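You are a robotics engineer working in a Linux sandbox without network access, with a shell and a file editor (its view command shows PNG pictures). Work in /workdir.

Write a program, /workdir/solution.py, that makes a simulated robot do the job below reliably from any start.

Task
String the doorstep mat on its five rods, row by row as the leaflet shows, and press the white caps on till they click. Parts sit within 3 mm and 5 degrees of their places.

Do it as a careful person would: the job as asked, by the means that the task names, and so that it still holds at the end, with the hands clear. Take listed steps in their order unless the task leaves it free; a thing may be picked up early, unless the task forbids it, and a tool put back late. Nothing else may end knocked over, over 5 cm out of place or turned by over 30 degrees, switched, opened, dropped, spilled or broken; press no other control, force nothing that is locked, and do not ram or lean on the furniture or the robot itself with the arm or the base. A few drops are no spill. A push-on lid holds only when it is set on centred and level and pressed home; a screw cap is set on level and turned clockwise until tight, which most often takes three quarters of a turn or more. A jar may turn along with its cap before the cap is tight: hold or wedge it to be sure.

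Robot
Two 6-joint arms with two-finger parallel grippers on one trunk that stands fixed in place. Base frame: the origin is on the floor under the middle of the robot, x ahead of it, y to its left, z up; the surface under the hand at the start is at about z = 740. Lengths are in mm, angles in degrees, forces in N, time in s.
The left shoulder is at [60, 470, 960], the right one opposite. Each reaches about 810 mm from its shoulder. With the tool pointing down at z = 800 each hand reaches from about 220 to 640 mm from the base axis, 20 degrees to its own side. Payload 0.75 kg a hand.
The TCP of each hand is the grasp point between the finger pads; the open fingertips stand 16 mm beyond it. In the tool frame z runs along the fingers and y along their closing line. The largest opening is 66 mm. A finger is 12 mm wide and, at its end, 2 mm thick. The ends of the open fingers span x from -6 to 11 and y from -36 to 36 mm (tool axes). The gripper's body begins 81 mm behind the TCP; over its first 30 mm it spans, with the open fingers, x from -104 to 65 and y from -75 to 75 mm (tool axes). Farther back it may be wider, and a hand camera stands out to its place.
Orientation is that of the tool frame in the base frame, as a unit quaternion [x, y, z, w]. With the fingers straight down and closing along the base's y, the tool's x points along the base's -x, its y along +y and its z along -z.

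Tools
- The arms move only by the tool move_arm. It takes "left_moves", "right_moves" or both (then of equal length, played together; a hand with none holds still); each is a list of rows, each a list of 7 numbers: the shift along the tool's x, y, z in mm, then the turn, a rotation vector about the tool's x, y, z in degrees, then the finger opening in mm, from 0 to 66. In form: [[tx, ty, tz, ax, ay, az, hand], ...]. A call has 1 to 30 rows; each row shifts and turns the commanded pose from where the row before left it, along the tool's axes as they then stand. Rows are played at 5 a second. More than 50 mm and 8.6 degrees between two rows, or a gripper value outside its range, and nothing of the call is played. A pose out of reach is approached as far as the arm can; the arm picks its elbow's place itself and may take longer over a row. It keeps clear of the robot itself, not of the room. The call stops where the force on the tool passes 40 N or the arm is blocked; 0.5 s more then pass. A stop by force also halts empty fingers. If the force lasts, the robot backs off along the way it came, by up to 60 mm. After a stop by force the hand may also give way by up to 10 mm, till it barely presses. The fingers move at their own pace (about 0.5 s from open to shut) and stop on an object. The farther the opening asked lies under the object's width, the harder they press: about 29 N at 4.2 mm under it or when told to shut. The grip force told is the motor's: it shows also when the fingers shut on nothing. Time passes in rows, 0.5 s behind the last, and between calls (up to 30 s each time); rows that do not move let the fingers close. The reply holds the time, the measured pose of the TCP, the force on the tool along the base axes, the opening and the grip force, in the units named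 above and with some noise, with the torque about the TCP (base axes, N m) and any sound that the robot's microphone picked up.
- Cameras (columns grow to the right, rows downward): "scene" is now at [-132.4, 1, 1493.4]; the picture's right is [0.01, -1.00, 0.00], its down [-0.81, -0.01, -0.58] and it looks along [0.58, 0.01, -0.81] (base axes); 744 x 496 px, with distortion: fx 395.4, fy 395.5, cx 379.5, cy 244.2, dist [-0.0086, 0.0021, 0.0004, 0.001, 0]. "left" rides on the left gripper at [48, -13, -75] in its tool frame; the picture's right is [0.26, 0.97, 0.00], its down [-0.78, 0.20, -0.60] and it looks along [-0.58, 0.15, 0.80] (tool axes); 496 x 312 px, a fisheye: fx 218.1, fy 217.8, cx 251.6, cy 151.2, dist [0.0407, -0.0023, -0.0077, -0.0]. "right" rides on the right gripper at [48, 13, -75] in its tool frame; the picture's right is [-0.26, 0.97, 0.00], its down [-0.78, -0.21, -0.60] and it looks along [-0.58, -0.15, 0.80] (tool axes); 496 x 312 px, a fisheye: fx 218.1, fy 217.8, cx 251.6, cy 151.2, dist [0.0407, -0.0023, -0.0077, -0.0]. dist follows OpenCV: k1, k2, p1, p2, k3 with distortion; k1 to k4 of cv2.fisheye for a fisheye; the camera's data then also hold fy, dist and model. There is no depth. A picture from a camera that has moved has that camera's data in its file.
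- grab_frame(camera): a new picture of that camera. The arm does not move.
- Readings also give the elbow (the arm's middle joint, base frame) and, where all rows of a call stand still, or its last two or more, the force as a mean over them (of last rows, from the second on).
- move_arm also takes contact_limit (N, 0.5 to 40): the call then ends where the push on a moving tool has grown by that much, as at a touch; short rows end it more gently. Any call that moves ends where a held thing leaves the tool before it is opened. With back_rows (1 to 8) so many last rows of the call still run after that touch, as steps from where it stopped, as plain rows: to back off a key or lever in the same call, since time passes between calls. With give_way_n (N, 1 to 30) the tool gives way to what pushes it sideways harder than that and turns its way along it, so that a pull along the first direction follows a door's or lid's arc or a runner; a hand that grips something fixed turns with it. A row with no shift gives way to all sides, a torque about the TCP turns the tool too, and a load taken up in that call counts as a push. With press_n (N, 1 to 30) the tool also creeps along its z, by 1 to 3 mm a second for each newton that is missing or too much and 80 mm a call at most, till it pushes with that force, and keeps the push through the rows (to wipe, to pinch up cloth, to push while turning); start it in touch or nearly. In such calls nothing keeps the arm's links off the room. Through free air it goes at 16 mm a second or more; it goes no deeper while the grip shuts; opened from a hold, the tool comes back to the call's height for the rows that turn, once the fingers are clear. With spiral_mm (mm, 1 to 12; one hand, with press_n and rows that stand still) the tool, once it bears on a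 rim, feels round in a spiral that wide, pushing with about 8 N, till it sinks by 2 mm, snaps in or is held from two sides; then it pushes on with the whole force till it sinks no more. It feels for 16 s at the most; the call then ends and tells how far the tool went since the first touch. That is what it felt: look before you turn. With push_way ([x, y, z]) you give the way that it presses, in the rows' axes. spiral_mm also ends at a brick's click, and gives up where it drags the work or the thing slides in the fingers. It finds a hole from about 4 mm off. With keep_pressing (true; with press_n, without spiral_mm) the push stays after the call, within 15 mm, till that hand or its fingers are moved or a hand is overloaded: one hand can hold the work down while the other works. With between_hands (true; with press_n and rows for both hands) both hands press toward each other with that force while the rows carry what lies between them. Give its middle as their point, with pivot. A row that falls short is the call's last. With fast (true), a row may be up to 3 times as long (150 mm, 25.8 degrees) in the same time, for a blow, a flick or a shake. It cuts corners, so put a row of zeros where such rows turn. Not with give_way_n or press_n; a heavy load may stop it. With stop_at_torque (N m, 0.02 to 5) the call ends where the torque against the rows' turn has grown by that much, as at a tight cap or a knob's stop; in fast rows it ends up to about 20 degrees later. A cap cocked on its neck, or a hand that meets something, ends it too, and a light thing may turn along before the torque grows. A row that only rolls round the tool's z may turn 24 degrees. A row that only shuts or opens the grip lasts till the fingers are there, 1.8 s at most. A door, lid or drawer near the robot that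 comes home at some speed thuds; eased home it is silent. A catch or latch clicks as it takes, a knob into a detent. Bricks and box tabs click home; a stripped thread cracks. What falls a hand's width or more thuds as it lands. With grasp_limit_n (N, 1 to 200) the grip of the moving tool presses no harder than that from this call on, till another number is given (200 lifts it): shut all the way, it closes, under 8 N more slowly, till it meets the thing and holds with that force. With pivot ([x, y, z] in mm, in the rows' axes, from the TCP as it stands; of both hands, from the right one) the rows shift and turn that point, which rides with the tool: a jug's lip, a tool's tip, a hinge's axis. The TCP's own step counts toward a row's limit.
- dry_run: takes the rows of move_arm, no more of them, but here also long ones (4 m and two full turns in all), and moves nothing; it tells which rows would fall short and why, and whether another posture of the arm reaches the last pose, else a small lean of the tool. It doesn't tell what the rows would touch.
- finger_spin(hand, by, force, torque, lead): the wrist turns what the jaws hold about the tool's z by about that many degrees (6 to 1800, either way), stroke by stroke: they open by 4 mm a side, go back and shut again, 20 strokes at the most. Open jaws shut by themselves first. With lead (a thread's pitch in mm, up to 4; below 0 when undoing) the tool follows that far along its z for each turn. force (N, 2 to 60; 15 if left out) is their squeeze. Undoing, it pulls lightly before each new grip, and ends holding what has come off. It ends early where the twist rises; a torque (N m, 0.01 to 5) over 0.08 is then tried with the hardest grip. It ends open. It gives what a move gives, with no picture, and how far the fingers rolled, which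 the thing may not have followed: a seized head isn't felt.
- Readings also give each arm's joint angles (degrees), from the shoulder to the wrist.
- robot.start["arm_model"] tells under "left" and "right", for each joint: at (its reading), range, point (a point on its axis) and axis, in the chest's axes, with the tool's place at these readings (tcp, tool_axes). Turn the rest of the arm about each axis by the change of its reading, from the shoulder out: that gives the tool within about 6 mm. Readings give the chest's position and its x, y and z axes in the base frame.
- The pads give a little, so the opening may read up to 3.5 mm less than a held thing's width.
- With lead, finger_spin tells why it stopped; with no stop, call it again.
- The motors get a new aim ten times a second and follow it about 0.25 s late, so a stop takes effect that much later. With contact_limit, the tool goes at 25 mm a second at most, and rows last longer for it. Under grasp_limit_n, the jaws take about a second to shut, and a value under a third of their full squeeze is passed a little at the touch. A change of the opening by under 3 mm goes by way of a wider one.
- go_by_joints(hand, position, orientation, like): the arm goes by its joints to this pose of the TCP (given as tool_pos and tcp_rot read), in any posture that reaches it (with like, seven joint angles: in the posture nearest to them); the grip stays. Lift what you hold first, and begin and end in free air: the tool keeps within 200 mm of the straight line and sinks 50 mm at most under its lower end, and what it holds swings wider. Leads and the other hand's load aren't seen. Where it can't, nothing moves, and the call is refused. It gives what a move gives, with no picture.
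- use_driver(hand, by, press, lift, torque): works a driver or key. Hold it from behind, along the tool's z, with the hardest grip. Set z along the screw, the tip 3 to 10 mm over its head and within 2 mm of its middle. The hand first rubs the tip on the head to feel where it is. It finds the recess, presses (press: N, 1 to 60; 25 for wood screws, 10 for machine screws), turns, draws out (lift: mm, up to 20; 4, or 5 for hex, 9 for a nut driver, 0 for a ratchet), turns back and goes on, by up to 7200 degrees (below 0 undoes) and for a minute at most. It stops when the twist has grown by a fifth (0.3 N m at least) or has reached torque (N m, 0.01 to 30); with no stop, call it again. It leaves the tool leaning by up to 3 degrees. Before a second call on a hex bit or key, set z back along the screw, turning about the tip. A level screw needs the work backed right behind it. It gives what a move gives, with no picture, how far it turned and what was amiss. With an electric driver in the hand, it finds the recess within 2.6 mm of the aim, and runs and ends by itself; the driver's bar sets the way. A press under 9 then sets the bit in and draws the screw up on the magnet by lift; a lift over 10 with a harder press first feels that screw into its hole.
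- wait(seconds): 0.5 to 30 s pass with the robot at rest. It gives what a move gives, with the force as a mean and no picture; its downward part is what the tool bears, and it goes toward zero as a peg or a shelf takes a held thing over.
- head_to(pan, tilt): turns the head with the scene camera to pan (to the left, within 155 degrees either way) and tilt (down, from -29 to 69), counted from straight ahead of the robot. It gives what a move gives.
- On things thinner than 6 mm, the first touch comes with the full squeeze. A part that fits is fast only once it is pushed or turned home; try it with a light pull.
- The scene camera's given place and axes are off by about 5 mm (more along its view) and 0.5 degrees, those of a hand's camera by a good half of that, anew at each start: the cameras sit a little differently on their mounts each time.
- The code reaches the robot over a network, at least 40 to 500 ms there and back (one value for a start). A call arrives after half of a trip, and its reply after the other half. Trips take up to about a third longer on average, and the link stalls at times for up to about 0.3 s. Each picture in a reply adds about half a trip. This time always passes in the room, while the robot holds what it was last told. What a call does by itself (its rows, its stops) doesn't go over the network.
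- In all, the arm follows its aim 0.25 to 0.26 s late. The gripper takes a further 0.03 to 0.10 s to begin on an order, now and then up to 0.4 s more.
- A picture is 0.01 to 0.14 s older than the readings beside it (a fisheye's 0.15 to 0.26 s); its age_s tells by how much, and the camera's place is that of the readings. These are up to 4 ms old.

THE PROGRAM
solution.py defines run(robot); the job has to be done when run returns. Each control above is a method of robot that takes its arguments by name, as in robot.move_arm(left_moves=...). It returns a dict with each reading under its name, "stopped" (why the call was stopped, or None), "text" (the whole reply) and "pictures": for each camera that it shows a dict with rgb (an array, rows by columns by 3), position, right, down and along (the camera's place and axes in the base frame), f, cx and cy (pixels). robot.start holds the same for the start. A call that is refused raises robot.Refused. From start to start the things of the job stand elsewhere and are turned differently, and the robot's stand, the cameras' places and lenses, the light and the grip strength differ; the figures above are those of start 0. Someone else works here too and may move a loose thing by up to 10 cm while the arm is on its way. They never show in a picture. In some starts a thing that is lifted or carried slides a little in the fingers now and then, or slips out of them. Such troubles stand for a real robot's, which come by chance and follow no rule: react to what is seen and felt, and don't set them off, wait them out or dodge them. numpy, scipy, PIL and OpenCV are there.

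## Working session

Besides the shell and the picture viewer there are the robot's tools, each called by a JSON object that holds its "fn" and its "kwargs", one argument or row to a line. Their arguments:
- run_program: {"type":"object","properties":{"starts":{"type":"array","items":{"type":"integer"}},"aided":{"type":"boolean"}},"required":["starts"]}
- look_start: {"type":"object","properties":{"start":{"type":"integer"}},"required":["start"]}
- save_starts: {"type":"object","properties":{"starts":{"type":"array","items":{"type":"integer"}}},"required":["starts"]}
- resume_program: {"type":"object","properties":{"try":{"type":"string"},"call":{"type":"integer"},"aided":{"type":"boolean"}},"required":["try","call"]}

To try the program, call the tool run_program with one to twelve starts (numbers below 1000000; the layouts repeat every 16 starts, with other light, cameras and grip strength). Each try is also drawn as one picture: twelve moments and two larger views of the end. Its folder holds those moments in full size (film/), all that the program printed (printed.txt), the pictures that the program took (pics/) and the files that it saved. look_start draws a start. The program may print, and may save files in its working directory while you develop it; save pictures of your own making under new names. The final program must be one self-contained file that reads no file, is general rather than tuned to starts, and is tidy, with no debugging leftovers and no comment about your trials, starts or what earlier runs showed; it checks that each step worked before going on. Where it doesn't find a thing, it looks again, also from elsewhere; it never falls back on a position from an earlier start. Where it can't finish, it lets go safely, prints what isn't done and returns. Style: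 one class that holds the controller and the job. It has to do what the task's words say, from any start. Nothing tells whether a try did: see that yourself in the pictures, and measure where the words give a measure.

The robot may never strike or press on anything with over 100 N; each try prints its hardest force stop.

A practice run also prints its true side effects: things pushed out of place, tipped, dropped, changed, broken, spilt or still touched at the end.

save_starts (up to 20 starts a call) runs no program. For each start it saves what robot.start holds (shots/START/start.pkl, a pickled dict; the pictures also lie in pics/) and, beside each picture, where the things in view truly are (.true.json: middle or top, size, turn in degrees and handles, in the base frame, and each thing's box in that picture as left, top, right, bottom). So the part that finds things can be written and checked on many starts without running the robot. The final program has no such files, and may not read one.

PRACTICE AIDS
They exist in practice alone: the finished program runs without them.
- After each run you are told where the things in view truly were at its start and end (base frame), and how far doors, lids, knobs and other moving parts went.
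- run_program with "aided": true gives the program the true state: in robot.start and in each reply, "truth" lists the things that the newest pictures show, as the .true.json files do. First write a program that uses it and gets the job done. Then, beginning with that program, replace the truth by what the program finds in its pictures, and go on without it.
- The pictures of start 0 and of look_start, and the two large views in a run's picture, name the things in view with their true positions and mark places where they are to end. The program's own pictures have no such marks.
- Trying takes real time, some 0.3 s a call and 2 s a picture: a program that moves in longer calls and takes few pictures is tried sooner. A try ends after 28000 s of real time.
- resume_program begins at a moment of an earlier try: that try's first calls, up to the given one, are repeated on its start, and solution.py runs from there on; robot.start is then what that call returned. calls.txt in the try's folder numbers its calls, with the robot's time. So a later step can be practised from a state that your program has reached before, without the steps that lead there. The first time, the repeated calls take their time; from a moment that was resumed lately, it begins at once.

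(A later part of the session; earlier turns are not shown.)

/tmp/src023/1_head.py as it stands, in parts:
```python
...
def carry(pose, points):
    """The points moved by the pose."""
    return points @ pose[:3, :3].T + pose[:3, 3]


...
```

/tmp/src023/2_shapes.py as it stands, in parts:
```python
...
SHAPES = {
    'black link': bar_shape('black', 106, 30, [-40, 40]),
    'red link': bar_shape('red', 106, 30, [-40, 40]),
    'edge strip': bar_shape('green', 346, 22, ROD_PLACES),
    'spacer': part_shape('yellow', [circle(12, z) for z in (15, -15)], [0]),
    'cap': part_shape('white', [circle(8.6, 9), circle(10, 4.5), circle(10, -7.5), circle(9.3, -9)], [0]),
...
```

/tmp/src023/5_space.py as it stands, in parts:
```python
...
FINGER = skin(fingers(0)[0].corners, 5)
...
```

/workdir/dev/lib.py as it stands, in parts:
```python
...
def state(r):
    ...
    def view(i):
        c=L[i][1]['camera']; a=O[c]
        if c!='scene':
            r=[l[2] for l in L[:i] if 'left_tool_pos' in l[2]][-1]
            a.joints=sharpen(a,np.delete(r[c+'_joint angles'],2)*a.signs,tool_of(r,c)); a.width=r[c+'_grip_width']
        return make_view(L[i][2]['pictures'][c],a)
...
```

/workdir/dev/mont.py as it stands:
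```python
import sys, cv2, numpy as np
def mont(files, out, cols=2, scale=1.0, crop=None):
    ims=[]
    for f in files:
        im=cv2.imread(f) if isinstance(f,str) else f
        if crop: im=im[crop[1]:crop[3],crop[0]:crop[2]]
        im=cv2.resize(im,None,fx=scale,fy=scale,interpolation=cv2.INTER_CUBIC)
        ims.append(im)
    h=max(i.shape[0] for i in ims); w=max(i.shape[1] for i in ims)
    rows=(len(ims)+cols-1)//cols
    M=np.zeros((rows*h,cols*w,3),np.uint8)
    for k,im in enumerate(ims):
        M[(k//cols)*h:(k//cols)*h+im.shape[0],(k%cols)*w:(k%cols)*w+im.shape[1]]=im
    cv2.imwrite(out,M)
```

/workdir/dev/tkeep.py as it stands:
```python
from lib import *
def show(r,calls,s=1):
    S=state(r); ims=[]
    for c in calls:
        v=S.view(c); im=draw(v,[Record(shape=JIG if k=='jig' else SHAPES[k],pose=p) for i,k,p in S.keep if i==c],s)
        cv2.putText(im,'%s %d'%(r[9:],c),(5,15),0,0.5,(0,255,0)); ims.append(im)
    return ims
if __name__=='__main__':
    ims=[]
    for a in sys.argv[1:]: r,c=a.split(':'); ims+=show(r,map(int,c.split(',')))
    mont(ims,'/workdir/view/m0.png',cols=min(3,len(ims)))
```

```bash
cd /workdir/dev; export OMP_NUM_THREADS=1; cat > r6.py <<'EOF'
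from lib import *
from multiprocessing import Pool
def one(d):
    S=state(os.path.basename(d)); K={i:p for i,k,p in S.keep}; out=[]; N=open(d+'/log.txt').read().splitlines()
    for n,l in enumerate(N):
        w=l.split()
        if len(w)<2: continue
        if w[1]=='PLAN': plan=l; kind=w[3]
        if w[1]=='near' and w[2]!='share': near=int(w[0])
        if w[1]=='gripped' and kind in('black','red','edge'):
            v=S.view(near); p=K[near]; sh=SHAPES[[k for k in SHAPES if k.startswith(kind)][0]]; T=v.tool
            top=carry(p,sh.corners)[:,2].max(); wd=float(w[3])
            tips=[top-carry(T,(FINGER+wd/2*Y)*[1,s,1])[:,2].min() for s in (1,-1)]
            loc=inv(p)@T; tilt=np.degrees(np.arcsin(T[2,1])); skew=np.degrees(np.arcsin(loc[0,1]))
            nxt=[m for m in N[n+1:n+12] if ' held ' in m or 'SETBACK' in m][0]
            out.append((min(tips),d[-4:],w[0],kind,'tilt %.0f skew %.0f x %.0f open %.0f r %.0f'%(tilt,skew,loc[0,3],v.owner.width,norm((p-v.owner.shoulder)[:2,3])),w[2],nxt[4:50]))
    return out
if __name__=='__main__':
    R=sum(Pool(2).map(one,sorted(glob.glob('/workdir/runs/01[3-9]*')+glob.glob('/workdir/runs/02[23]*'))),[]); R.sort(); print(len(R))
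    for r in R:
        if r[0]<10 or abs(float(r[4].split()[1]))>10 or 'SET' in r[-1]: print('%.1f'%r[0],*r[1:])
EOF
python r6.py 2>&1 | tail -90; python tkeep.py 023_start388:123,130,147
```

```text
-7.1 rt10 343 black tilt 0 skew 0 x -1 open 47 r 618 23.00   held [-0.19 -0.21 -0.02 0.37 0.17 0.36] 0.78
-7.1 rt15 121 black tilt -0 skew -0 x -0 open 59 r 467 23.00   held [-0.7 -0.5 15.8 -0.3 -5.0 0.1] 0.53 at 
-7.0 rt15 373 black tilt 0 skew 0 x -1 open 59 r 313 23.00   held [-2.1 -0.2 1.0 0.0 -1.0 -0.1] 0.77 at [
-6.9 rt15 340 black tilt 0 skew -0 x 0 open 47 r 364 23.00   held [-1.6 -0.4 0.5 0.2 -0.4 0.0] 0.64 at [3
-6.9 rt15 309 red tilt 0 skew -1 x -40 open 47 r 537 23.00   held [-0.86 0.30 -0.02 0.03 -0.29 0.30] 0.78
-6.9 art9 561 red tilt 1 skew -0 x 0 open 59 r 520 23.10   held [-0.2 -0.3 -1.1 -0.2 1.1 -0.0] 0.80 at 
-6.8 rt15 124 black tilt 0 skew -0 x -1 open 59 r 467 23.00   held [-0.29 -0.22 -0.22 0.14 0.07 -0.48] 0.7
-6.8 art0 124 black tilt 0 skew -0 x -1 open 47 r 442 23.20   held [-1.5 -0.0 -0.1 0.3 0.2 -0.2] 0.77 at [
-6.8 art1 323 red tilt 0 skew 0 x 9 open 59 r 504 23.20   held [-0.00 -0.53 -0.63 -0.26 0.25 -0.01] 0.
-6.7 art6 96 black tilt -0 skew -0 x 21 open 59 r 629 23.50  held [-2.1 -0.3 -0.2 -0.2 0.1 -0.3] 0.78 at [
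-6.7 art6 557 red tilt -1 skew -0 x -1 open 59 r 374 23.50   held [-0.74 0.80 -0.45 0.15 0.34 -0.11] 0.78
-6.7 art6 385 black tilt 1 skew 0 x 1 open 59 r 280 23.50   held [0.36 -0.36 -0.16 -0.09 0.64 -0.39] 0.7
-6.5 art1 408 black tilt 1 skew -0 x -1 open 59 r 264 23.20   held [-0.66 0.77 0.28 0.29 0.11 0.07] 0.77 a
-6.4 art9 299 red tilt 0 skew 0 x 0 open 47 r 525 23.10   held [-0.77 -0.42 -0.43 -0.31 0.27 -0.05] 0.
-6.4 art6 310 red tilt -0 skew -0 x -1 open 59 r 581 23.20   held [0.12 0.91 -0.48 -0.18 0.00 0.21] 0.78 
-6.4 art1 536 red tilt -0 skew -0 x 40 open 60 r 377 23.20   held [0.2 -0.4 -1.1 -0.1 0.3 -0.3] 0.76 at [
-6.3 art7 290 red tilt -0 skew 1 x -21 open 59 r 361 23.20   held [-1.1 0.4 -1.0 -0.2 0.3 0.2] 0.67 at [3
-6.2 art9 584 red tilt -0 skew -0 x 10 open 59 r 652 23.10   held [6.6 0.4 6.7 0.2 -7.5 0.4] 0.51 at [453
-6.1 art1 359 black tilt -2 skew 0 x -11 open 60 r 427 23.20   held [5.5 0.8 1.7 0.1 21.8 0.2] 0.44 at [486
-6.0 art6 526 red tilt -2 skew -0 x 1 open 60 r 621 23.50   held [1.5 -0.8 -0.4 -0.3 -0.5 0.1] 0.75 at [
-6.0 rt15 433 black tilt 0 skew -0 x -10 open 47 r 671 23.00   held [-0.47 0.52 0.25 0.32 -0.17 0.20] 0.54 
-6.0 art3 449 black tilt -0 skew -0 x -0 open 47 r 290 23.10   held [0.05 0.50 -0.03 -0.29 0.33 0.17] 0.75 
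-5.8 rt10 310 red tilt -0 skew 0 x 21 open 59 r 303 23.00   held [-1.3 0.7 0.2 0.2 0.0 0.5] 0.77 at [341
-5.8 art5 607 red tilt -1 skew 0 x 1 open 60 r 423 23.10   held [-0.28 0.89 0.51 0.13 -0.04 0.27] 0.74 
-5.6 art5 392 black tilt -0 skew 0 x 21 open 59 r 715 23.10   held [-0.07 -0.45 0.20 -0.40 0.05 -0.59] 0.7
-5.5 art9 360 red tilt 1 skew 1 x -10 open 59 r 610 23.10   held [-1.1 -0.2 -0.8 -0.0 0.2 0.4] 0.77 at [
-5.5 art6 251 red tilt -0 skew 0 x -0 open 47 r 533 23.50   held [-0.2 1.0 -0.3 0.0 -0.2 -0.0] 0.84 at [
-5.4 art4 304 red tilt -0 skew 0 x -0 open 47 r 561 23.10   held [0.06 0.61 -0.41 -0.29 -0.03 0.02] 0.77
-5.3 art7 236 red tilt 0 skew 0 x -1 open 47 r 522 23.20   held [-0.67 0.26 -0.61 0.13 0.66 -0.04] 0.78
-5.2 rt15 412 black tilt 0 skew -0 x -1 open 59 r 312 23.00   held [-1.4 -0.3 0.5 0.0 -0.4 -0.4] 0.74 at [
-5.2 art6 581 red tilt 0 skew 0 x 8 open 59 r 664 23.20   held [-0.07 -0.84 0.87 0.35 -0.22 0.29] 0.71
-5.1 rt10 89 black tilt -0 skew -0 x 40 open 59 r 632 23.00  held [-0.79 0.34 0.38 0.17 -0.23 -0.37] 0.75 
-4.9 art4 356 red tilt -1 skew 24 x -42 open 59 r 641 23.10   held [-4.7 0.6 3.7 0.0 -0.1 0.1] 0.72 at [67
-4.2 art7 358 black tilt 10 skew -0 x -1 open 59 r 345 23.50   held [0.80 0.43 -0.28 0.60 0.37 -0.40] 0.75 
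-3.9 art3 417 black tilt 0 skew -0 x -3 open 47 r 494 23.10   held [0.03 0.45 -0.58 -0.11 0.02 0.14] 0.84 
-3.8 art0 89 black tilt -0 skew 0 x 21 open 59 r 657 23.20  held [-1.1 -0.1 -1.0 -0.2 1.2 -0.2] 0.52 at [
-3.6 art6 417 black tilt 0 skew -0 x 21 open 59 r 404 23.50   held [0.62 -0.18 -0.21 -0.14 -0.18 0.23] 0.7
-3.5 rt10 114 black tilt -0 skew -0 x 42 open 59 r 632 23.00   held [-0.27 0.02 0.54 0.23 0.16 0.09] 0.80 a
-3.0 art5 447 black tilt 1 skew -0 x -10 open 47 r 668 23.10   held [0.45 0.95 -0.41 0.20 0.41 0.16] 0.59 a
-0.4 art7 462 red tilt 3 skew -0 x 3 open 59 r 442 23.20   held [-0.34 0.49 -0.42 0.10 0.41 -0.34] 0.79
0.8 art1 573 red tilt -2 skew 0 x 3 open 59 r 454 23.20   held [1.3 -0.5 -1.1 -0.5 0.5 0.3] 0.79 at [5
0.9 rt10 415 black tilt -2 skew 0 x -6 open 66 r 429 0.00 SETBACK the left arm stopped: stopped in row 1
1.1 rt85 463 red tilt 24 skew 0 x 11 open 66 r 678 0.00 SETBACK the fingers did not close on the red l
1.1 rt10 395 black tilt -1 skew 0 x -7 open 54 r 437 0.00 SETBACK the fingers did not close on the black
3.7 rt58 408 black tilt -0 skew -0 x 4 open 66 r 445 0.00 SETBACK the fingers did not close on the black
4.9 1668 129 black tilt 24 skew -0 x 19 open 59 r 691 25.90   held [4.6 -1.3 1.6 0.1 5.7 -0.4] [0.49] at [
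5.2 t388 131 black tilt 24 skew 1 x 20 open 59 r 693 0.00 SETBACK the fingers did not close on the black
5.3 t423 98 black tilt -5 skew 0 x 41 open 35 r 660 23.80   held [-1.5 0.8 -0.2 -0.4 -0.2 0.3] [0.63] at
5.6 rt85 97 black tilt 4 skew -0 x 40 open 31 r 670 23.40   held [0.07 -0.68 -0.13 0.20 0.37 -0.25] [0.4
6.7 rt49 298 red tilt 0 skew -0 x -39 open 47 r 623 23.20   held [0.40 0.45 0.19 0.13 -0.02 0.36] 0.80 a
6.8 rt52 131 black tilt 24 skew 0 x 19 open 59 r 687 27.50   held [0.8 -0.4 5.1 0.4 1.2 0.6] 0.56 at [741
7.3 rt66 396 black tilt -23 skew 0 x -39 open 59 r 630 24.50   held [-0.6 0.4 -2.2 -0.2 -1.7 -0.3] [0.51] a
7.8 rt72 142 black tilt 5 skew -0 x 1 open 47 r 650 23.80   held [0.8 1.1 -1.6 0.5 -0.3 0.2] [0.54] at [
8.0 rt87 99 black tilt -5 skew 0 x 41 open 35 r 655 23.70   held [-1.4 0.5 0.3 -0.4 -0.4 0.5] [0.70] at 
9.1 t405 96 black tilt -0 skew 5 x 40 open 31 r 668 23.20  held [-2.2 -0.1 -0.1 0.2 -0.7 -0.1] [0.71] at
9.2 rt85 120 black tilt -12 skew 1 x -19 open 47 r 556 24.70   held [-2.7 0.3 2.0 -0.1 0.2 0.4] [0.55] at [
9.4 t200 137 black tilt 18 skew 0 x -9 open 59 r 653 25.50   held [-0.8 1.1 -1.2 -0.2 -0.3 0.1] [0.50] at
9.8 t268 286 red tilt 12 skew -0 x 9 open 60 r 690 24.80   held [0.55 -0.44 0.54 0.22 0.44 -0.14] [0.67
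9.9 t217 95 black tilt 12 skew -0 x 41 open 59 r 538 23.80  held [-0.92 -0.86 -0.47 0.35 0.77 -0.09] [0.5
9.9 rt89 96 black tilt 11 skew 0 x 42 open 59 r 538 25.40  held [-1.2 -0.8 0.2 0.3 -0.6 -0.1] [0.49] at 
10.1 rt89 119 black tilt 11 skew -0 x 41 open 59 r 543 25.40   held [-1.3 -0.7 1.9 0.4 0.7 -0.1] [0.52] at 
10.4 t319 841 edge tilt -13 skew 0 x -10 open 47 r 652 25.00   held [-0.68 0.31 0.62 -0.36 -0.26 0.17] [0.6
10.6 t441 100 black tilt 11 skew 1 x 41 open 59 r 539 25.20   held [-0.40 -0.72 0.12 0.38 0.18 -0.08] [0.4
11.0 t405 316 red tilt 17 skew 0 x 11 open 59 r 653 24.40   held [0.2 0.4 -1.9 0.9 -0.4 1.5] [0.60] at [
11.1 t405 136 black tilt -12 skew -0 x -21 open 47 r 555 25.40   held [-0.04 0.37 -0.43 -0.05 0.24 0.52] [0.7
11.8 rt64 687 edge tilt -17 skew 0 x 3 open 47 r 619 25.60   held [0.83 0.50 0.84 -0.60 -0.80 0.54] [0.65
12.1 rt59 134 black tilt 15 skew 0 x 1 open 59 r 533 23.10   held [-2.5 1.1 -2.2 -0.6 -0.0 0.6] 0.82 at [
12.2 rt92 391 red tilt 17 skew 0 x 10 open 59 r 694 25.50   held [-2.3 -0.1 0.2 0.2 0.5 0.3] [0.78] at [
12.2 rt92 369 red tilt 12 skew 0 x 10 open 47 r 689 23.50   held [-2.2 -0.7 -1.1 0.8 0.5 -0.3] [0.70] at
12.9 t251 136 black tilt 13 skew 0 x 1 open 59 r 522 25.00   held [-2.6 0.5 0.2 0.3 0.3 0.6] [0.76] at [3
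13.5 t251 154 black tilt 13 skew -0 x 0 open 59 r 523 23.10   held [-2.2 0.5 0.7 0.5 0.3 0.3] [0.76] at [3
13.7 t251 109 black tilt 12 skew -0 x 10 open 59 r 473 25.20   held [-2.3 0.1 -0.2 0.5 0.4 0.5] [0.77] at [
13.9 rt76 132 black tilt -12 skew -0 x 38 open 59 r 478 25.60   held [-2.9 -0.5 -0.4 -0.2 -0.8 -0.5] [0.78] 
13.9 rt59 90 black tilt 12 skew -0 x 9 open 47 r 463 23.10  held [-2.4 -0.4 -0.0 0.2 0.1 -0.0] 0.80 at [5
13.9 rt76 281 red tilt 17 skew 0 x 10 open 59 r 684 23.40   held [-2.2 0.6 0.9 0.6 0.9 0.5] [0.59] at [4
14.1 rt51 329 red tilt 11 skew 0 x 22 open 59 r 615 23.30   held [-2.2 0.7 -0.4 0.6 -0.9 0.6] 0.71 at [6
14.2 t251 91 black tilt 12 skew -0 x 10 open 47 r 465 23.10  held [-2.4 -0.2 -0.4 0.7 0.2 0.1] [0.77] at [
14.3 rt72 94 black tilt -16 skew 0 x -40 open 59 r 605 24.80  held [-3.2 0.6 0.8 -0.2 -1.2 -0.2] [0.47] at 
14.3 t451 332 red tilt 12 skew -0 x 11 open 59 r 610 23.70   held [-1.8 0.5 -0.6 0.7 -0.5 0.9] [0.75] at 
14.3 rt64 301 red tilt 17 skew 0 x -1 open 59 r 629 23.50   held [-1.00 0.28 -0.94 0.41 -0.36 0.98] [0.7
14.4 t251 94 black tilt 12 skew 0 x 10 open 47 r 466 25.20  held [-2.1 0.2 0.2 -0.6 0.0 0.4] [0.73] at [5
14.5 t200 92 black tilt -17 skew -0 x -39 open 59 r 608 24.30  held [-1.3 0.5 0.7 -0.4 0.4 -0.1] [0.66] at [
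14.5 rt85 438 red tilt 17 skew -0 x 11 open 59 r 644 23.20   held [-2.1 0.2 -1.4 0.5 -0.3 0.5] [0.75] at 
14.5 t285 135 black tilt 17 skew -0 x 9 open 59 r 651 24.30   held [0.1 -0.4 -3.1 -0.0 4.6 -0.0] [0.45] at
14.7 rt77 133 black tilt 17 skew -0 x 20 open 59 r 653 25.70   held [-0.9 -0.4 -4.5 -0.0 4.4 0.1] [0.44] at
15.2 t347 135 black tilt 13 skew -0 x -1 open 59 r 525 23.30   held [-2.4 -0.2 -0.5 -0.4 -0.0 0.1] [0.76] a
15.6 t331 93 black tilt 12 skew -0 x 10 open 47 r 463 23.50  held [-1.3 -0.4 -0.2 0.7 0.2 -0.2] [0.68] at 
15.7 t331 139 black tilt 14 skew -0 x -1 open 59 r 524 23.10   held [-2.0 0.3 -1.4 -0.1 -0.1 -0.2] [0.83] a
16.0 t347 93 black tilt 12 skew -0 x 10 open 47 r 459 23.30  held [-2.6 0.5 -0.7 -0.1 -0.3 0.7] [0.77] at 
17.2 rt48 300 red tilt 12 skew 0 x 10 open 59 r 634 23.10   held [-1.4 0.8 -2.2 0.5 0.3 0.5] 0.81 at [67
```

View /workdir/view/m0.png

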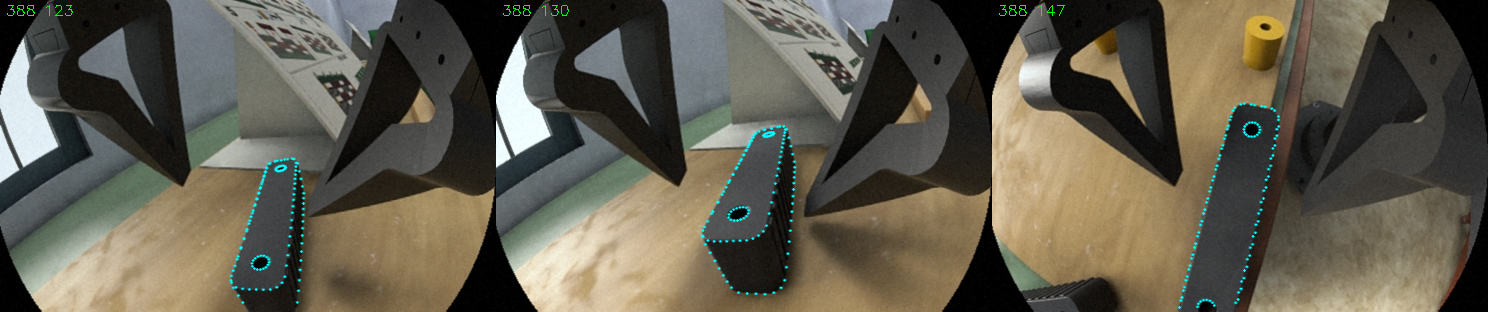

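```bash
cd /workdir/dev; ls; wc -l src/*; cat src/6_plan.py
```

```text
base0.py
build.py
cal0.py
cal_009_start33.p
cal_009_start35.p
cal_009_start36.p
cal_009_start37.p
cal_009_start38.p
cal_009_start39.p
cal_009_start41.p
cal_009_start42.p
cal_009_start43.p
cal_009_start45.p
cal_009_start46.p
cal_009_start47.p
cam.py
design.py
ed.py
ends.py
exp1.py
exp2.py
exp3.py
exp4.py
exp5.py
exp6.py
exp7.py
fitmodel.py
fric.py
geo.py
geo2.py
kin.py
known0.py
lay.py
lib.py
mini.py
mkheld.py
mkinsp.py
mont.py
ortho.py
r1.py
r2.py
r3.py
r4.py
r5.py
r6.py
rec.py
replay.py
seq.py
show.py
src
summ.py
t.py
t2.py
tacc.py
tbias.py
tcal.py
thand.py
theld.py
tinsp.py
tk2.py
tkeep.py
tplan.py
tplay.py
tres.py
truepose.py
tseat.py
unused.py
  167 src/1_head.py
  105 src/2_shapes.py
  231 src/3_vision.py
  271 src/4_find.py
   86 src/5_space.py
  195 src/6_plan.py
  637 src/7_job.py
 1692 total
# ---------------------------------------------------------------- choosing grasps

ROOM_COST = np.array([np.inf, 18, 9, 3.5, 1, 0, 0])
REGRASP_COST = 4
HOVER = 26
RELEASE = 12
LEAST_BITE = 6


def twins(shape):
    """The turns that leave a part as it was."""
    flips = [0] if shape.colour == 'white' else [0, 180]
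    return [turn('x', flip) @ turn('z', spin) for flip in flips for spin in range(0, 360, 15 if shape.round else 180)]


@lru_cache(maxsize=None)
def grasps(kind):
    """The ways to hold a part: the tool's pose in its frame, the width and depth gripped, and the risk."""
    shape, ways = SHAPES[kind], []
    if shape.round:
        leans = range(-180, 180, 10) if shape.colour == 'white' else range(-90, 90, 10)
        for lean, across, (depth, risk) in product(leans, (-3, 0, 3), [(5, 0), (9, 0.3), (12, 0.8), (15, 2)]):
            ways.append(Record(tool=pointing(0, lean) @ shift(-2.5 - across, 0, -depth), width=shape.width,
                               bite=np.inf, cost=risk + abs(across) / 8))
    else:
        for (roll, width, height), lean, offset, (depth, risk) in product(
                [(0, shape.width, shape.height), (90, shape.height, shape.width)],
                (-20, 0, 15, 25, 35, 43, 50), (-20, 0, 10, 20, 40), [(23, 0), (17, 0.5), (12, 2.5), (8, 6)]):
            tip = carry(pointing(0, lean), FINGER)[:, 2].min()
            ways.append(Record(tool=turn('x', roll) @ shift(-offset, 0, height / 2 - depth - tip) @ pointing(0, lean),
                               width=width, bite=depth, cost=risk + offset ** 2 * shape.length / 65000))
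    return ways


def site(purpose, shape, ground, options):
    """Where a hand meets a part. Each option is the part's pose, a turn of the tool on the spot and a risk."""
    poses, spins, costs = (np.array(column) for column in zip(*options))
    alike = np.array(twins(shape))
    return Record(purpose=purpose, poses=(poses[:, None] @ alike).reshape(-1, 4, 4), costs=costs.repeat(len(alike)),
                  spins=Rotation.from_rotvec(spins, degrees=True).as_matrix().repeat(len(alike), axis=0),
                  ground=ground, swings=())


def pick_site(part):
    """A bar may also be taken aslant or askew, for the closing fingers turn it their way."""
    pose = part.pose @ turn('z', heading(part.pose[2, :2]) if part.shape.round else 0)
    options = [(pose, np.zeros(3), 0)]
    if not part.shape.round:
        options += [(pose, axis * angle, risk * abs(angle)) for angle in (-24, -17, -12, -5, 5, 12, 17, 24)
                    for axis, risk in ((pose[:3, 0], 0.2), (Z, part.shape.length / 500))]
    return site('pick', part.shape, carry(pose, part.shape.corners)[:, 2].min(), options)


def rest_site(shape, pose, jig):
    """A bar may also be let go tilted, to fall on its side."""
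    tilts = [0, -37, 37] if not shape.round and abs(pose[2, 2]) < 0.5 else [0]
    options = [(shift(z=3) @ rested(shape, pose @ turn('x', tilt), jig), np.zeros(3), abs(tilt) / 5)
               for tilt in tilts]
    return site('rest', shape, BOARD_TOP, options)


def rod_site(slot, grade=SNUG):
    """The part with its underside at the tips of its rods, to go down them with this grade of room."""
    place = site('rods', slot.shape, JIG_TOP, [(shift(z=slot.depth) @ slot.pose, np.zeros(3), 0)])
    place.depth, place.grade, place.swings = slot.depth, grade, (-8, 8) if slot.shape.round else ()
    return place


def appraise(arm, ways, place):
    """For all grasps and options: the tool's pose, the cost to the arm, and a lower bound of the whole cost."""
    held = np.array([way.tool for way in ways])
    lean = np.degrees(np.arccos(np.clip(-held[:, :3, 2] @ (place.spins @ place.poses[:, :3, :3])[:, 2].T, -1, 1)))
    way, option = fit = np.nonzero(lean < (95 if place.purpose == 'rods' else 58))
    tools, costs = np.zeros((*lean.shape, 4, 4)), np.full((2, *lean.shape), np.inf)
    poses = place.poses[option] @ held[way]
    poses[:, :3, :3] = place.spins[option] @ poses[:, :3, :3]
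    lowest = (poses[:, 2, :3] @ hand_corners(arm.side).T).min(1) + poses[:, 2, 3] - place.ground
    tools[fit] = poses
    strains = [strain(arm, poses), strain(arm, shift(z=HOVER) @ poses)]
    strains += [np.minimum(strain(arm, shift(z=HOVER) @ poses @ turn('y', swing)), 10) for swing in place.swings]
    costs[0][fit] = place.costs[option] + (lean[fit] / 45) ** 2 + sum(strains) / 2
    if place.purpose == 'pick':
        steepest = np.array([2 * (grasp.bite - LEAST_BITE) / grasp.width for grasp in ways])
        costs[0][fit] += np.where(abs(poses[:, 2, 1]) > steepest[way], np.inf, 0)
    costs[1][fit] = costs[0][fit] + ROOM_COST[np.searchsorted(MARGINS[:, 1], lowest)]
    return tools, *costs


def best_stance(maps, arm, way, place, tools, costs, bounds):
    """The best of a site's options for one grasp, now also judged by the room it leaves."""
    best = Record(cost=np.inf)
    for option in np.argsort(bounds)[:8]:
        for spare in (24, 12, 36, 8) if place.purpose == 'pick' else (RELEASE,):
            if bounds[option] + 0.3 >= best.cost:
                return best
            sink = headroom(maps, arm, solve_joints(arm, tools[option]), way.width + spare)
            cost, depth = costs[option] + ROOM_COST[(sink > 0).sum()], 0
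            if place.purpose == 'rods':
                depths = np.linspace(0, min(sink[place.grade], place.depth), 9)
                within = np.isfinite(strain(arm, np.array([shift(z=-down) @ tools[option] for down in depths])))
                depth = depths[within.cumprod().sum() - 1]
                short = max(0, 1 - depth / min(28, place.depth - 1))
                fall = place.depth - depth
                cost += (fall / 28) ** 2 + 16 * ramp(fall, 82, 98) + (60 * short if short < 0.56 else np.inf)
            if cost < best.cost:
                best = Record(cost=cost, tool=tools[option], pose=place.poses[option], depth=depth,
                              opening=way.width + spare)
    return best


def best_move(arms, ways, source, target, maps_before, maps_after, effort):
    """The best arm and grasp for taking a part from one site to another; its cost is infinite if there is none."""
    choices, best = [], Record(cost=np.inf)
    for arm in arms:
        for way, *ends in zip(ways, *appraise(arm, ways, source), *appraise(arm, ways, target)):
            choices.append((way.cost + ends[2].min() + ends[5].min(), arm, way, ends))
    for rank, (bound, arm, way, ends) in enumerate(sorted(choices, key=lambda choice: choice[0])):
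        if bound + 0.5 >= best.cost or rank > (effort if best.cost < 20 else 4 * effort):
            break
        give = best_stance(maps_after, arm, way, target, *ends[3:])
        if way.cost + ends[2].min() + give.cost < best.cost:
            take = best_stance(maps_before, arm, way, source, *ends[:3])
            cost = way.cost + take.cost + give.cost
            if cost < best.cost:
                best = Record(cost=cost, arm=arm, way=way, take=take, give=give, target=target)
    return best


def free_spots(shape, jig, others, roll):
    """The best poses on the board before the jig for laying a part down, each with its risk."""
    taken, spots = np.vstack([spine(other) for other in others] + [jig[:3, 3]]), []
    yaws = range(0, 180, 30) if not shape.round else range(0, 360, 45) if roll else [0]
    for x, y, yaw in product(range(-360, 361, 40), range(110, 231, 40), yaws):
        pose = jig @ shift(x, y) @ turn('z', yaw) @ turn('x', roll)
        line = spine(Record(shape=shape, pose=pose))
        room = min(norm(line[:, None, :2] - taken[:, :2], axis=-1).min() - 24, inset(BOARD, jig, line).min(),
                   carry(inv(jig), line)[:, 1].min() - 60)
        if room > 18:
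            spots.append(Record(pose=rested(shape, pose, jig), risk=40 / room, aside=abs(x) / 100))
    return sorted(spots, key=lambda spot: spot.risk + spot.aside)[:12 + 8 * len(yaws)]


def plan_move(arms, jig, part, slot, others):
    """The next move of a part toward its slot: straight there, or to a spot where it can be gripped anew."""
    before, after = height_maps(jig, others + [part]), height_maps(jig, others)
    source, goal, ways = pick_site(part), rod_site(slot), grasps(part.kind)
    best = best_move(arms, ways, source, goal, before, after, 80)
    if best.cost < 16:
        return best

    def bounds(place):
        return np.array([appraise(arm, ways, place)[2] for arm in arms]) + [[way.cost / 2] for way in ways]

    first, last = bounds(source).min(2), bounds(goal).min(2)
    rolls = [0] if part.shape.round and part.pose[2, 2] > 0.5 else [0, 90]
    spots = [spot for roll in rolls for spot in free_spots(part.shape, jig, others, roll)]
    for spot in spots:
        spot.shape, spot.site = part.shape, rest_site(part.shape, spot.pose, jig)
        here = bounds(spot.site)
        spot.bound = spot.risk + (first + here.min(2)).min() + (here[..., spot.site.costs == 0].min(2) + last).min()
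    for rank, spot in enumerate(sorted(spots, key=lambda spot: spot.bound)):
        if spot.bound + REGRASP_COST >= best.cost or rank > (3 if best.cost < 30 else 25):
            break
        there = best_move(arms, ways, source, spot.site, before, after, 25)
        if there.cost < best.cost:
            onward = best_move(arms, ways, pick_site(spot), goal, height_maps(jig, others + [spot]), after, 25)
            there.cost += REGRASP_COST + spot.risk + onward.cost
            best = min(best, there, key=lambda move: move.cost)
    return best


def plan_removal(arms, jig, part, others):
    """A move that takes a part out of the way, to a free spot."""
    before, after = height_maps(jig, others + [part]), height_maps(jig, others)
    spots = free_spots(part.shape, jig, others + [part], 90 * (abs(part.pose[2, 2]) < 0.5))
    source, ways = pick_site(part), grasps(part.kind)
    moves = [best_move(arms, ways, source, rest_site(part.shape, spot.pose, jig), before, after, 10)
             for spot in spots[::3]]
    return min(moves, key=lambda move: move.cost, default=Record(cost=np.inf))


def mat_slots(jig):
    """Where the parts belong, in the leaflet's order; depth is how far down the rods each one goes."""
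    odd = [('black link', 120), ('black link', -40), ('spacer', -160)]
    even = [('spacer', 160), ('red link', 40), ('red link', -120)]
    rows = [odd, even, odd, even, [('edge strip', 0)], [('cap', place) for place in ROD_PLACES]]
    slots = []
    for number, (row, bottom) in enumerate(zip(rows, (0, 30, 60, 90, 120, 143)), 1):
        for kind, place in row:
            slots.append(Record(kind=kind, shape=SHAPES[kind], row=number, depth=ROD_LENGTH - bottom,
                                pose=jig @ shift(place, 0, bottom + SHAPES[kind].height / 2),
                                steps=0, served=False, clicked=False))
    return slots
```

```bash
cd /workdir/dev; cat src/1_head.py; cat r6.py; cat tplan.py; cat t2.py
```

```text
"""Strings the doorstep mat on its five rods and presses the caps on.

Lengths are in mm, angles in degrees, poses are 4 x 4 matrices in the base frame.
"""
from contextlib import suppress
from functools import lru_cache
from itertools import product
from types import SimpleNamespace as Record

import cv2
import numpy as np
from numpy.linalg import inv, norm
from scipy import ndimage
from scipy.linalg import block_diag
from scipy.spatial import ConvexHull
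from scipy.spatial.distance import cdist
from scipy.spatial.transform import Rotation

X, Y, Z = np.eye(3)


# ---------------------------------------------------------------- poses

def shift(x=0.0, y=0.0, z=0.0):
    pose = np.eye(4)
    pose[:3, 3] = x, y, z
    return pose


def turn(axis, angle):
    """A turn about the axis 'x', 'y' or 'z'."""
    i, j = {'x': (1, 2), 'y': (2, 0), 'z': (0, 1)}[axis]
    cos, sin = np.cos(np.radians(angle)), np.sin(np.radians(angle))
    pose = np.eye(4)
    pose[i, i], pose[i, j], pose[j, i], pose[j, j] = cos, -sin, sin, cos
    return pose


def nudge(pose, step):
    """The pose shifted by step[:3] and turned on the spot by the rotation vector step[3:]."""
    moved = shift(*(pose[:3, 3] + step[:3]))
    moved[:3, :3] = cv2.Rodrigues(np.radians(step[3:]))[0] @ pose[:3, :3]
    return moved


def step_between(start, end):
    """The step for which nudge(start, step) is end."""
    spin = Rotation.from_matrix(end[:3, :3] @ start[:3, :3].T).as_rotvec(degrees=True)
    return np.r_[end[:3, 3] - start[:3, 3], spin]


def unlike(poses, other):
    """How differently each of the poses is turned than the other, from 0 to 2.8."""
    return norm(poses[:, :3, :3] - other[:3, :3], axis=(1, 2))


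def carry(pose, points):
    """The points moved by the pose."""
    return points @ pose[:3, :3].T + pose[:3, 3]


def unit(vectors):
    return vectors / (norm(vectors, axis=-1, keepdims=True) + 1e-12)


def heading(direction):
    return np.degrees(np.arctan2(direction[1], direction[0]))


def levelled(pose):
    """The upright pose with the same place and heading."""
    return shift(*pose[:3, 3]) @ turn('z', heading(pose[:3, 0]))


def pointing(yaw, lean):
    """The tool pointing down, its tip swung by lean toward the heading yaw, its camera beneath."""
    return turn('z', yaw) @ turn('y', 180 - lean)


# ---------------------------------------------------------------- arms

JOINT_AXES = 'zyyzyz'
JOINT_PLACES = [shift(), shift(), shift(59.55, 0, 300), shift(z=300), shift(), shift(z=199.8)]
JOINT_RANGE = np.array([[-120, -85, 20, -165, 16, -168], [120, 66, 165, 165, 112, 168]])

# What sets an arm's true pose apart from its readings, and how large that usually is: the
# joints' zeros, their sag, the stand of the shoulder and the seat of the hand's camera.
ZERO, SAG, STAND, SEAT = (slice(i, i + 6) for i in (0, 6, 12, 18))
ARM_SPREAD = np.array([2, 1, 1, 4, 4, 4] + [0.01, 0.5, 0.5, 1, 1, 0.01]
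                      + [8, 8, 6, 0.8, 0.8, 0.01] + [3, 3, 4, 0.4, 0.4, 0.4])
HEAD_SPREAD = np.array([8, 8, 8, 0.7, 0.7, 0.7])
NO_ERROR = np.zeros(len(ARM_SPREAD))


def chain(base, joints):
    """The frames behind the six joints; the last is the tool's."""
    frames = []
    for place, axis, angle in zip(JOINT_PLACES, JOINT_AXES, joints):
        base = base @ place @ turn(axis, angle)
        frames.append(base)
    return np.array(frames)


def jacobian(frames, point):
    """The step of a point on the hand for one degree of each joint."""
    axes = frames[range(6), :3, ['xyz'.index(axis) for axis in JOINT_AXES]]
    return np.vstack([np.radians(np.cross(axes, point - frames[:, :3, 3])).T, axes.T])


def joint_errors(joints, error):
    """By how much the joints truly stand off their readings."""
    frames = chain(np.eye(4), joints)
    levers = -np.degrees(jacobian(frames, carry(frames[-1], -110 * Z))[2]) / 1000
    return error[ZERO] + error[SAG] * levers


def arm_frames(arm, joints, error):
    """The true frames of an arm at these joint readings."""
    return chain(nudge(arm.shoulder, error[STAND]), joints + joint_errors(joints, error))


def true_joints(arm, tools):
    """The true joint angles for one or many tool poses, or as near them as the arm is long."""
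    tools = inv(nudge(arm.shoulder, arm.error[STAND])) @ tools
    x, y, z = np.moveaxis(tools[..., :3, 3] - JOINT_PLACES[5][2, 3] * tools[..., :3, 2], -1, 0)
    upper, fore = norm(JOINT_PLACES[2][:3, 3]), JOINT_PLACES[3][2, 3]
    crook = np.arctan2(JOINT_PLACES[2][0, 3], JOINT_PLACES[2][2, 3])
    bend = np.arccos(np.clip((x * x + y * y + z * z - upper ** 2 - fore ** 2) / (2 * upper * fore), -1, 1))
    waist = np.arctan2(y, x)
    dip = np.arctan2(np.hypot(x, y), z) - np.arctan2(fore * np.sin(bend), upper + fore * np.cos(bend)) + bend
    side = np.stack([-np.sin(waist), np.cos(waist), 0 * waist], -1)
    along = np.stack([np.cos(waist) * np.sin(dip), np.sin(waist) * np.sin(dip), np.cos(dip)], -1)
    wrist = np.stack([np.cross(side, along), side, along], -2) @ tools[..., :3, :3]
    return np.degrees(np.stack([waist, dip - bend - crook, bend + crook,
                                np.arctan2(wrist[..., 1, 2], wrist[..., 0, 2]),
                                np.arccos(np.clip(wrist[..., 2, 2], -1, 1)),
                                np.arctan2(wrist[..., 2, 1], -wrist[..., 2, 0])], -1))


def solve_joints(arm, tool):
    """The joint readings at which the tool truly is at this pose."""
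    joints = true_joints(arm, tool)
    return joints - joint_errors(joints - arm.error[ZERO], arm.error)


def strain(arm, tools):
    """How near to its limits the arm comes at one or many tool poses; infinite beyond them."""
    joints = true_joints(arm, tools) - arm.error[ZERO]
    spare = np.minimum(joints - JOINT_RANGE[0], JOINT_RANGE[1] - joints)
    squeeze = np.maximum(1 - spare / [10, 10, 25, 10, 12, 10], 0)
    return np.where(spare.min(-1) > 0, (6 * squeeze ** 2 + 24 * squeeze ** 8).sum(-1), np.inf)


def tool_steps(arm, aims):
    """The tool's steps, each along its own axes, from each of these joint angles to the next."""
    tools = [chain(arm.shoulder, joints)[-1] for joints in aims]
    return np.array([step_between(np.eye(4), inv(start) @ end) for start, end in zip(tools, tools[1:])])


def sharpen(arm, joints, tool):
    """Joint readings refined by the tool pose that was read with them."""
    frames = chain(arm.shoulder, joints)
    weight = 1 / np.array([0.1, 0.1, 0.1, 0.06, 0.06, 0.06])
    slope = jacobian(frames, tool[:3, 3]) * weight[:, None]
    miss = step_between(frames[-1], tool) * weight
    return joints + np.linalg.solve(slope.T @ slope + np.eye(6) / 0.06 ** 2, slope.T @ miss)

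from lib import *
from multiprocessing import Pool
def one(d):
    S=state(os.path.basename(d)); K={i:p for i,k,p in S.keep}; out=[]; N=open(d+'/log.txt').read().splitlines()
    for n,l in enumerate(N):
        w=l.split()
        if len(w)<2: continue
        if w[1]=='PLAN': plan=l; kind=w[3]
        if w[1]=='near' and w[2]!='share': near=int(w[0])
        if w[1]=='gripped' and kind in('black','red','edge'):
            v=S.view(near); p=K[near]; sh=SHAPES[[k for k in SHAPES if k.startswith(kind)][0]]; T=v.tool
            top=carry(p,sh.corners)[:,2].max(); wd=float(w[3])
            tips=[top-carry(T,(FINGER+wd/2*Y)*[1,s,1])[:,2].min() for s in (1,-1)]
            loc=inv(p)@T; tilt=np.degrees(np.arcsin(T[2,1])); skew=np.degrees(np.arcsin(loc[0,1]))
            nxt=[m for m in N[n+1:n+12] if ' held ' in m or 'SETBACK' in m][0]
            out.append((min(tips),d[-4:],w[0],kind,'tilt %.0f skew %.0f x %.0f open %.0f r %.0f'%(tilt,skew,loc[0,3],v.owner.width,norm((p-v.owner.shoulder)[:2,3])),w[2],nxt[4:50]))
    return out
if __name__=='__main__':
    R=sum(Pool(2).map(one,sorted(glob.glob('/workdir/runs/01[3-9]*')+glob.glob('/workdir/runs/02[23]*'))),[]); R.sort(); print(len(R))
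    for r in R:
        if r[0]<10 or abs(float(r[4].split()[1]))>10 or 'SET' in r[-1]: print('%.1f'%r[0],*r[1:])
from lib import *
import time
from multiprocessing import Pool
JIGS={4:(606,33),6:(556,183),7:(556,83),9:(556,33),12:(556,33),14:(506,-17)}
def layout(s):
    jig=shift(*JIGS.get(s,(556,-17)),779)@turn('z',90); P=[]
    for t in shot_truth(s):
        if t['name'] in KIND:
            k=KIND[t['name']]; P.append(Record(kind=k,shape=SHAPES[k],pose=shift(*t['centre'])@turn('z',t['yaw'])@turn('x',t['tilt']*(t['tilt']>25))))
    return jig,P
def desc(m):
    lean=lambda T:np.degrees(np.arccos(-T[2,2]))
    return '%s%.0f(l%.0f/%.0f s%.0f q%.0f%s)'%(m.arm.name[0].upper(),m.cost,lean(m.take.tool),lean(m.give.tool),-m.way.tool[0,3],solve_joints(m.arm,m.give.tool)[2],' f%.0f'%(m.target.depth-m.give.depth) if m.target.purpose=='rods' else ' @%d,%d'%tuple(m.give.pose[:2,3]))
def one(s):
    arms=[Record(name=n,side=g,shoulder=shift(60,470*g,960),error=NO_ERROR) for n,g in (('left',1),('right',-1))]
    jig,P=layout(s); done=[]; o='%d: '%s; t=time.time()
    for slot in mat_slots(jig):
        C=sorted([p for p in P if p.kind==slot.kind],key=lambda p:gap(p,Record(shape=SHAPES['edge strip'],pose=jig@shift(y=-30))))
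        if not C: break
        p=C[0]; o+=' '+slot.kind[0]+':'
        for i in range(3):
            m=plan_move(arms,jig,p,slot,[u for u in P if u is not p]+done)
            if m.cost==np.inf: o+='FAIL%s'%p.pose[:2,3]; break
            o+=desc(m)
            if m.target.purpose=='rods': break
            p.pose=m.target.poses[0]
        P=[u for u in P if u is not p]; done.append(slot)
    return o+' t%.0f'%(time.time()-t)
if __name__=='__main__':
    for o in Pool(2).imap(one,map(int,sys.argv[1:])): print(o,flush=True)
from tplan import *
for s in (5,7):
  for dx in (-3,-1.5,0,1.5,3):
    arms=[Record(name=n,side=g,shoulder=shift(60,470*g,960),error=NO_ERROR) for n,g in (('left',1),('right',-1))]
    jig,P=layout(s); slot=mat_slots(jig)[0]
    p=sorted([p for p in P if p.kind==slot.kind],key=lambda p:gap(p,Record(shape=SHAPES['edge strip'],pose=jig@shift(y=-30))))[0]
    p.pose=shift(dx)@p.pose; m=plan_move(arms,jig,p,slot,[u for u in P if u is not p])
    print(s,dx,p.pose[:2,3],desc(m) if m.cost<np.inf else 'FAIL',*((m.take.tool[:3,1],m.take.opening,m.way.cost) if m.cost<np.inf else ()))
```

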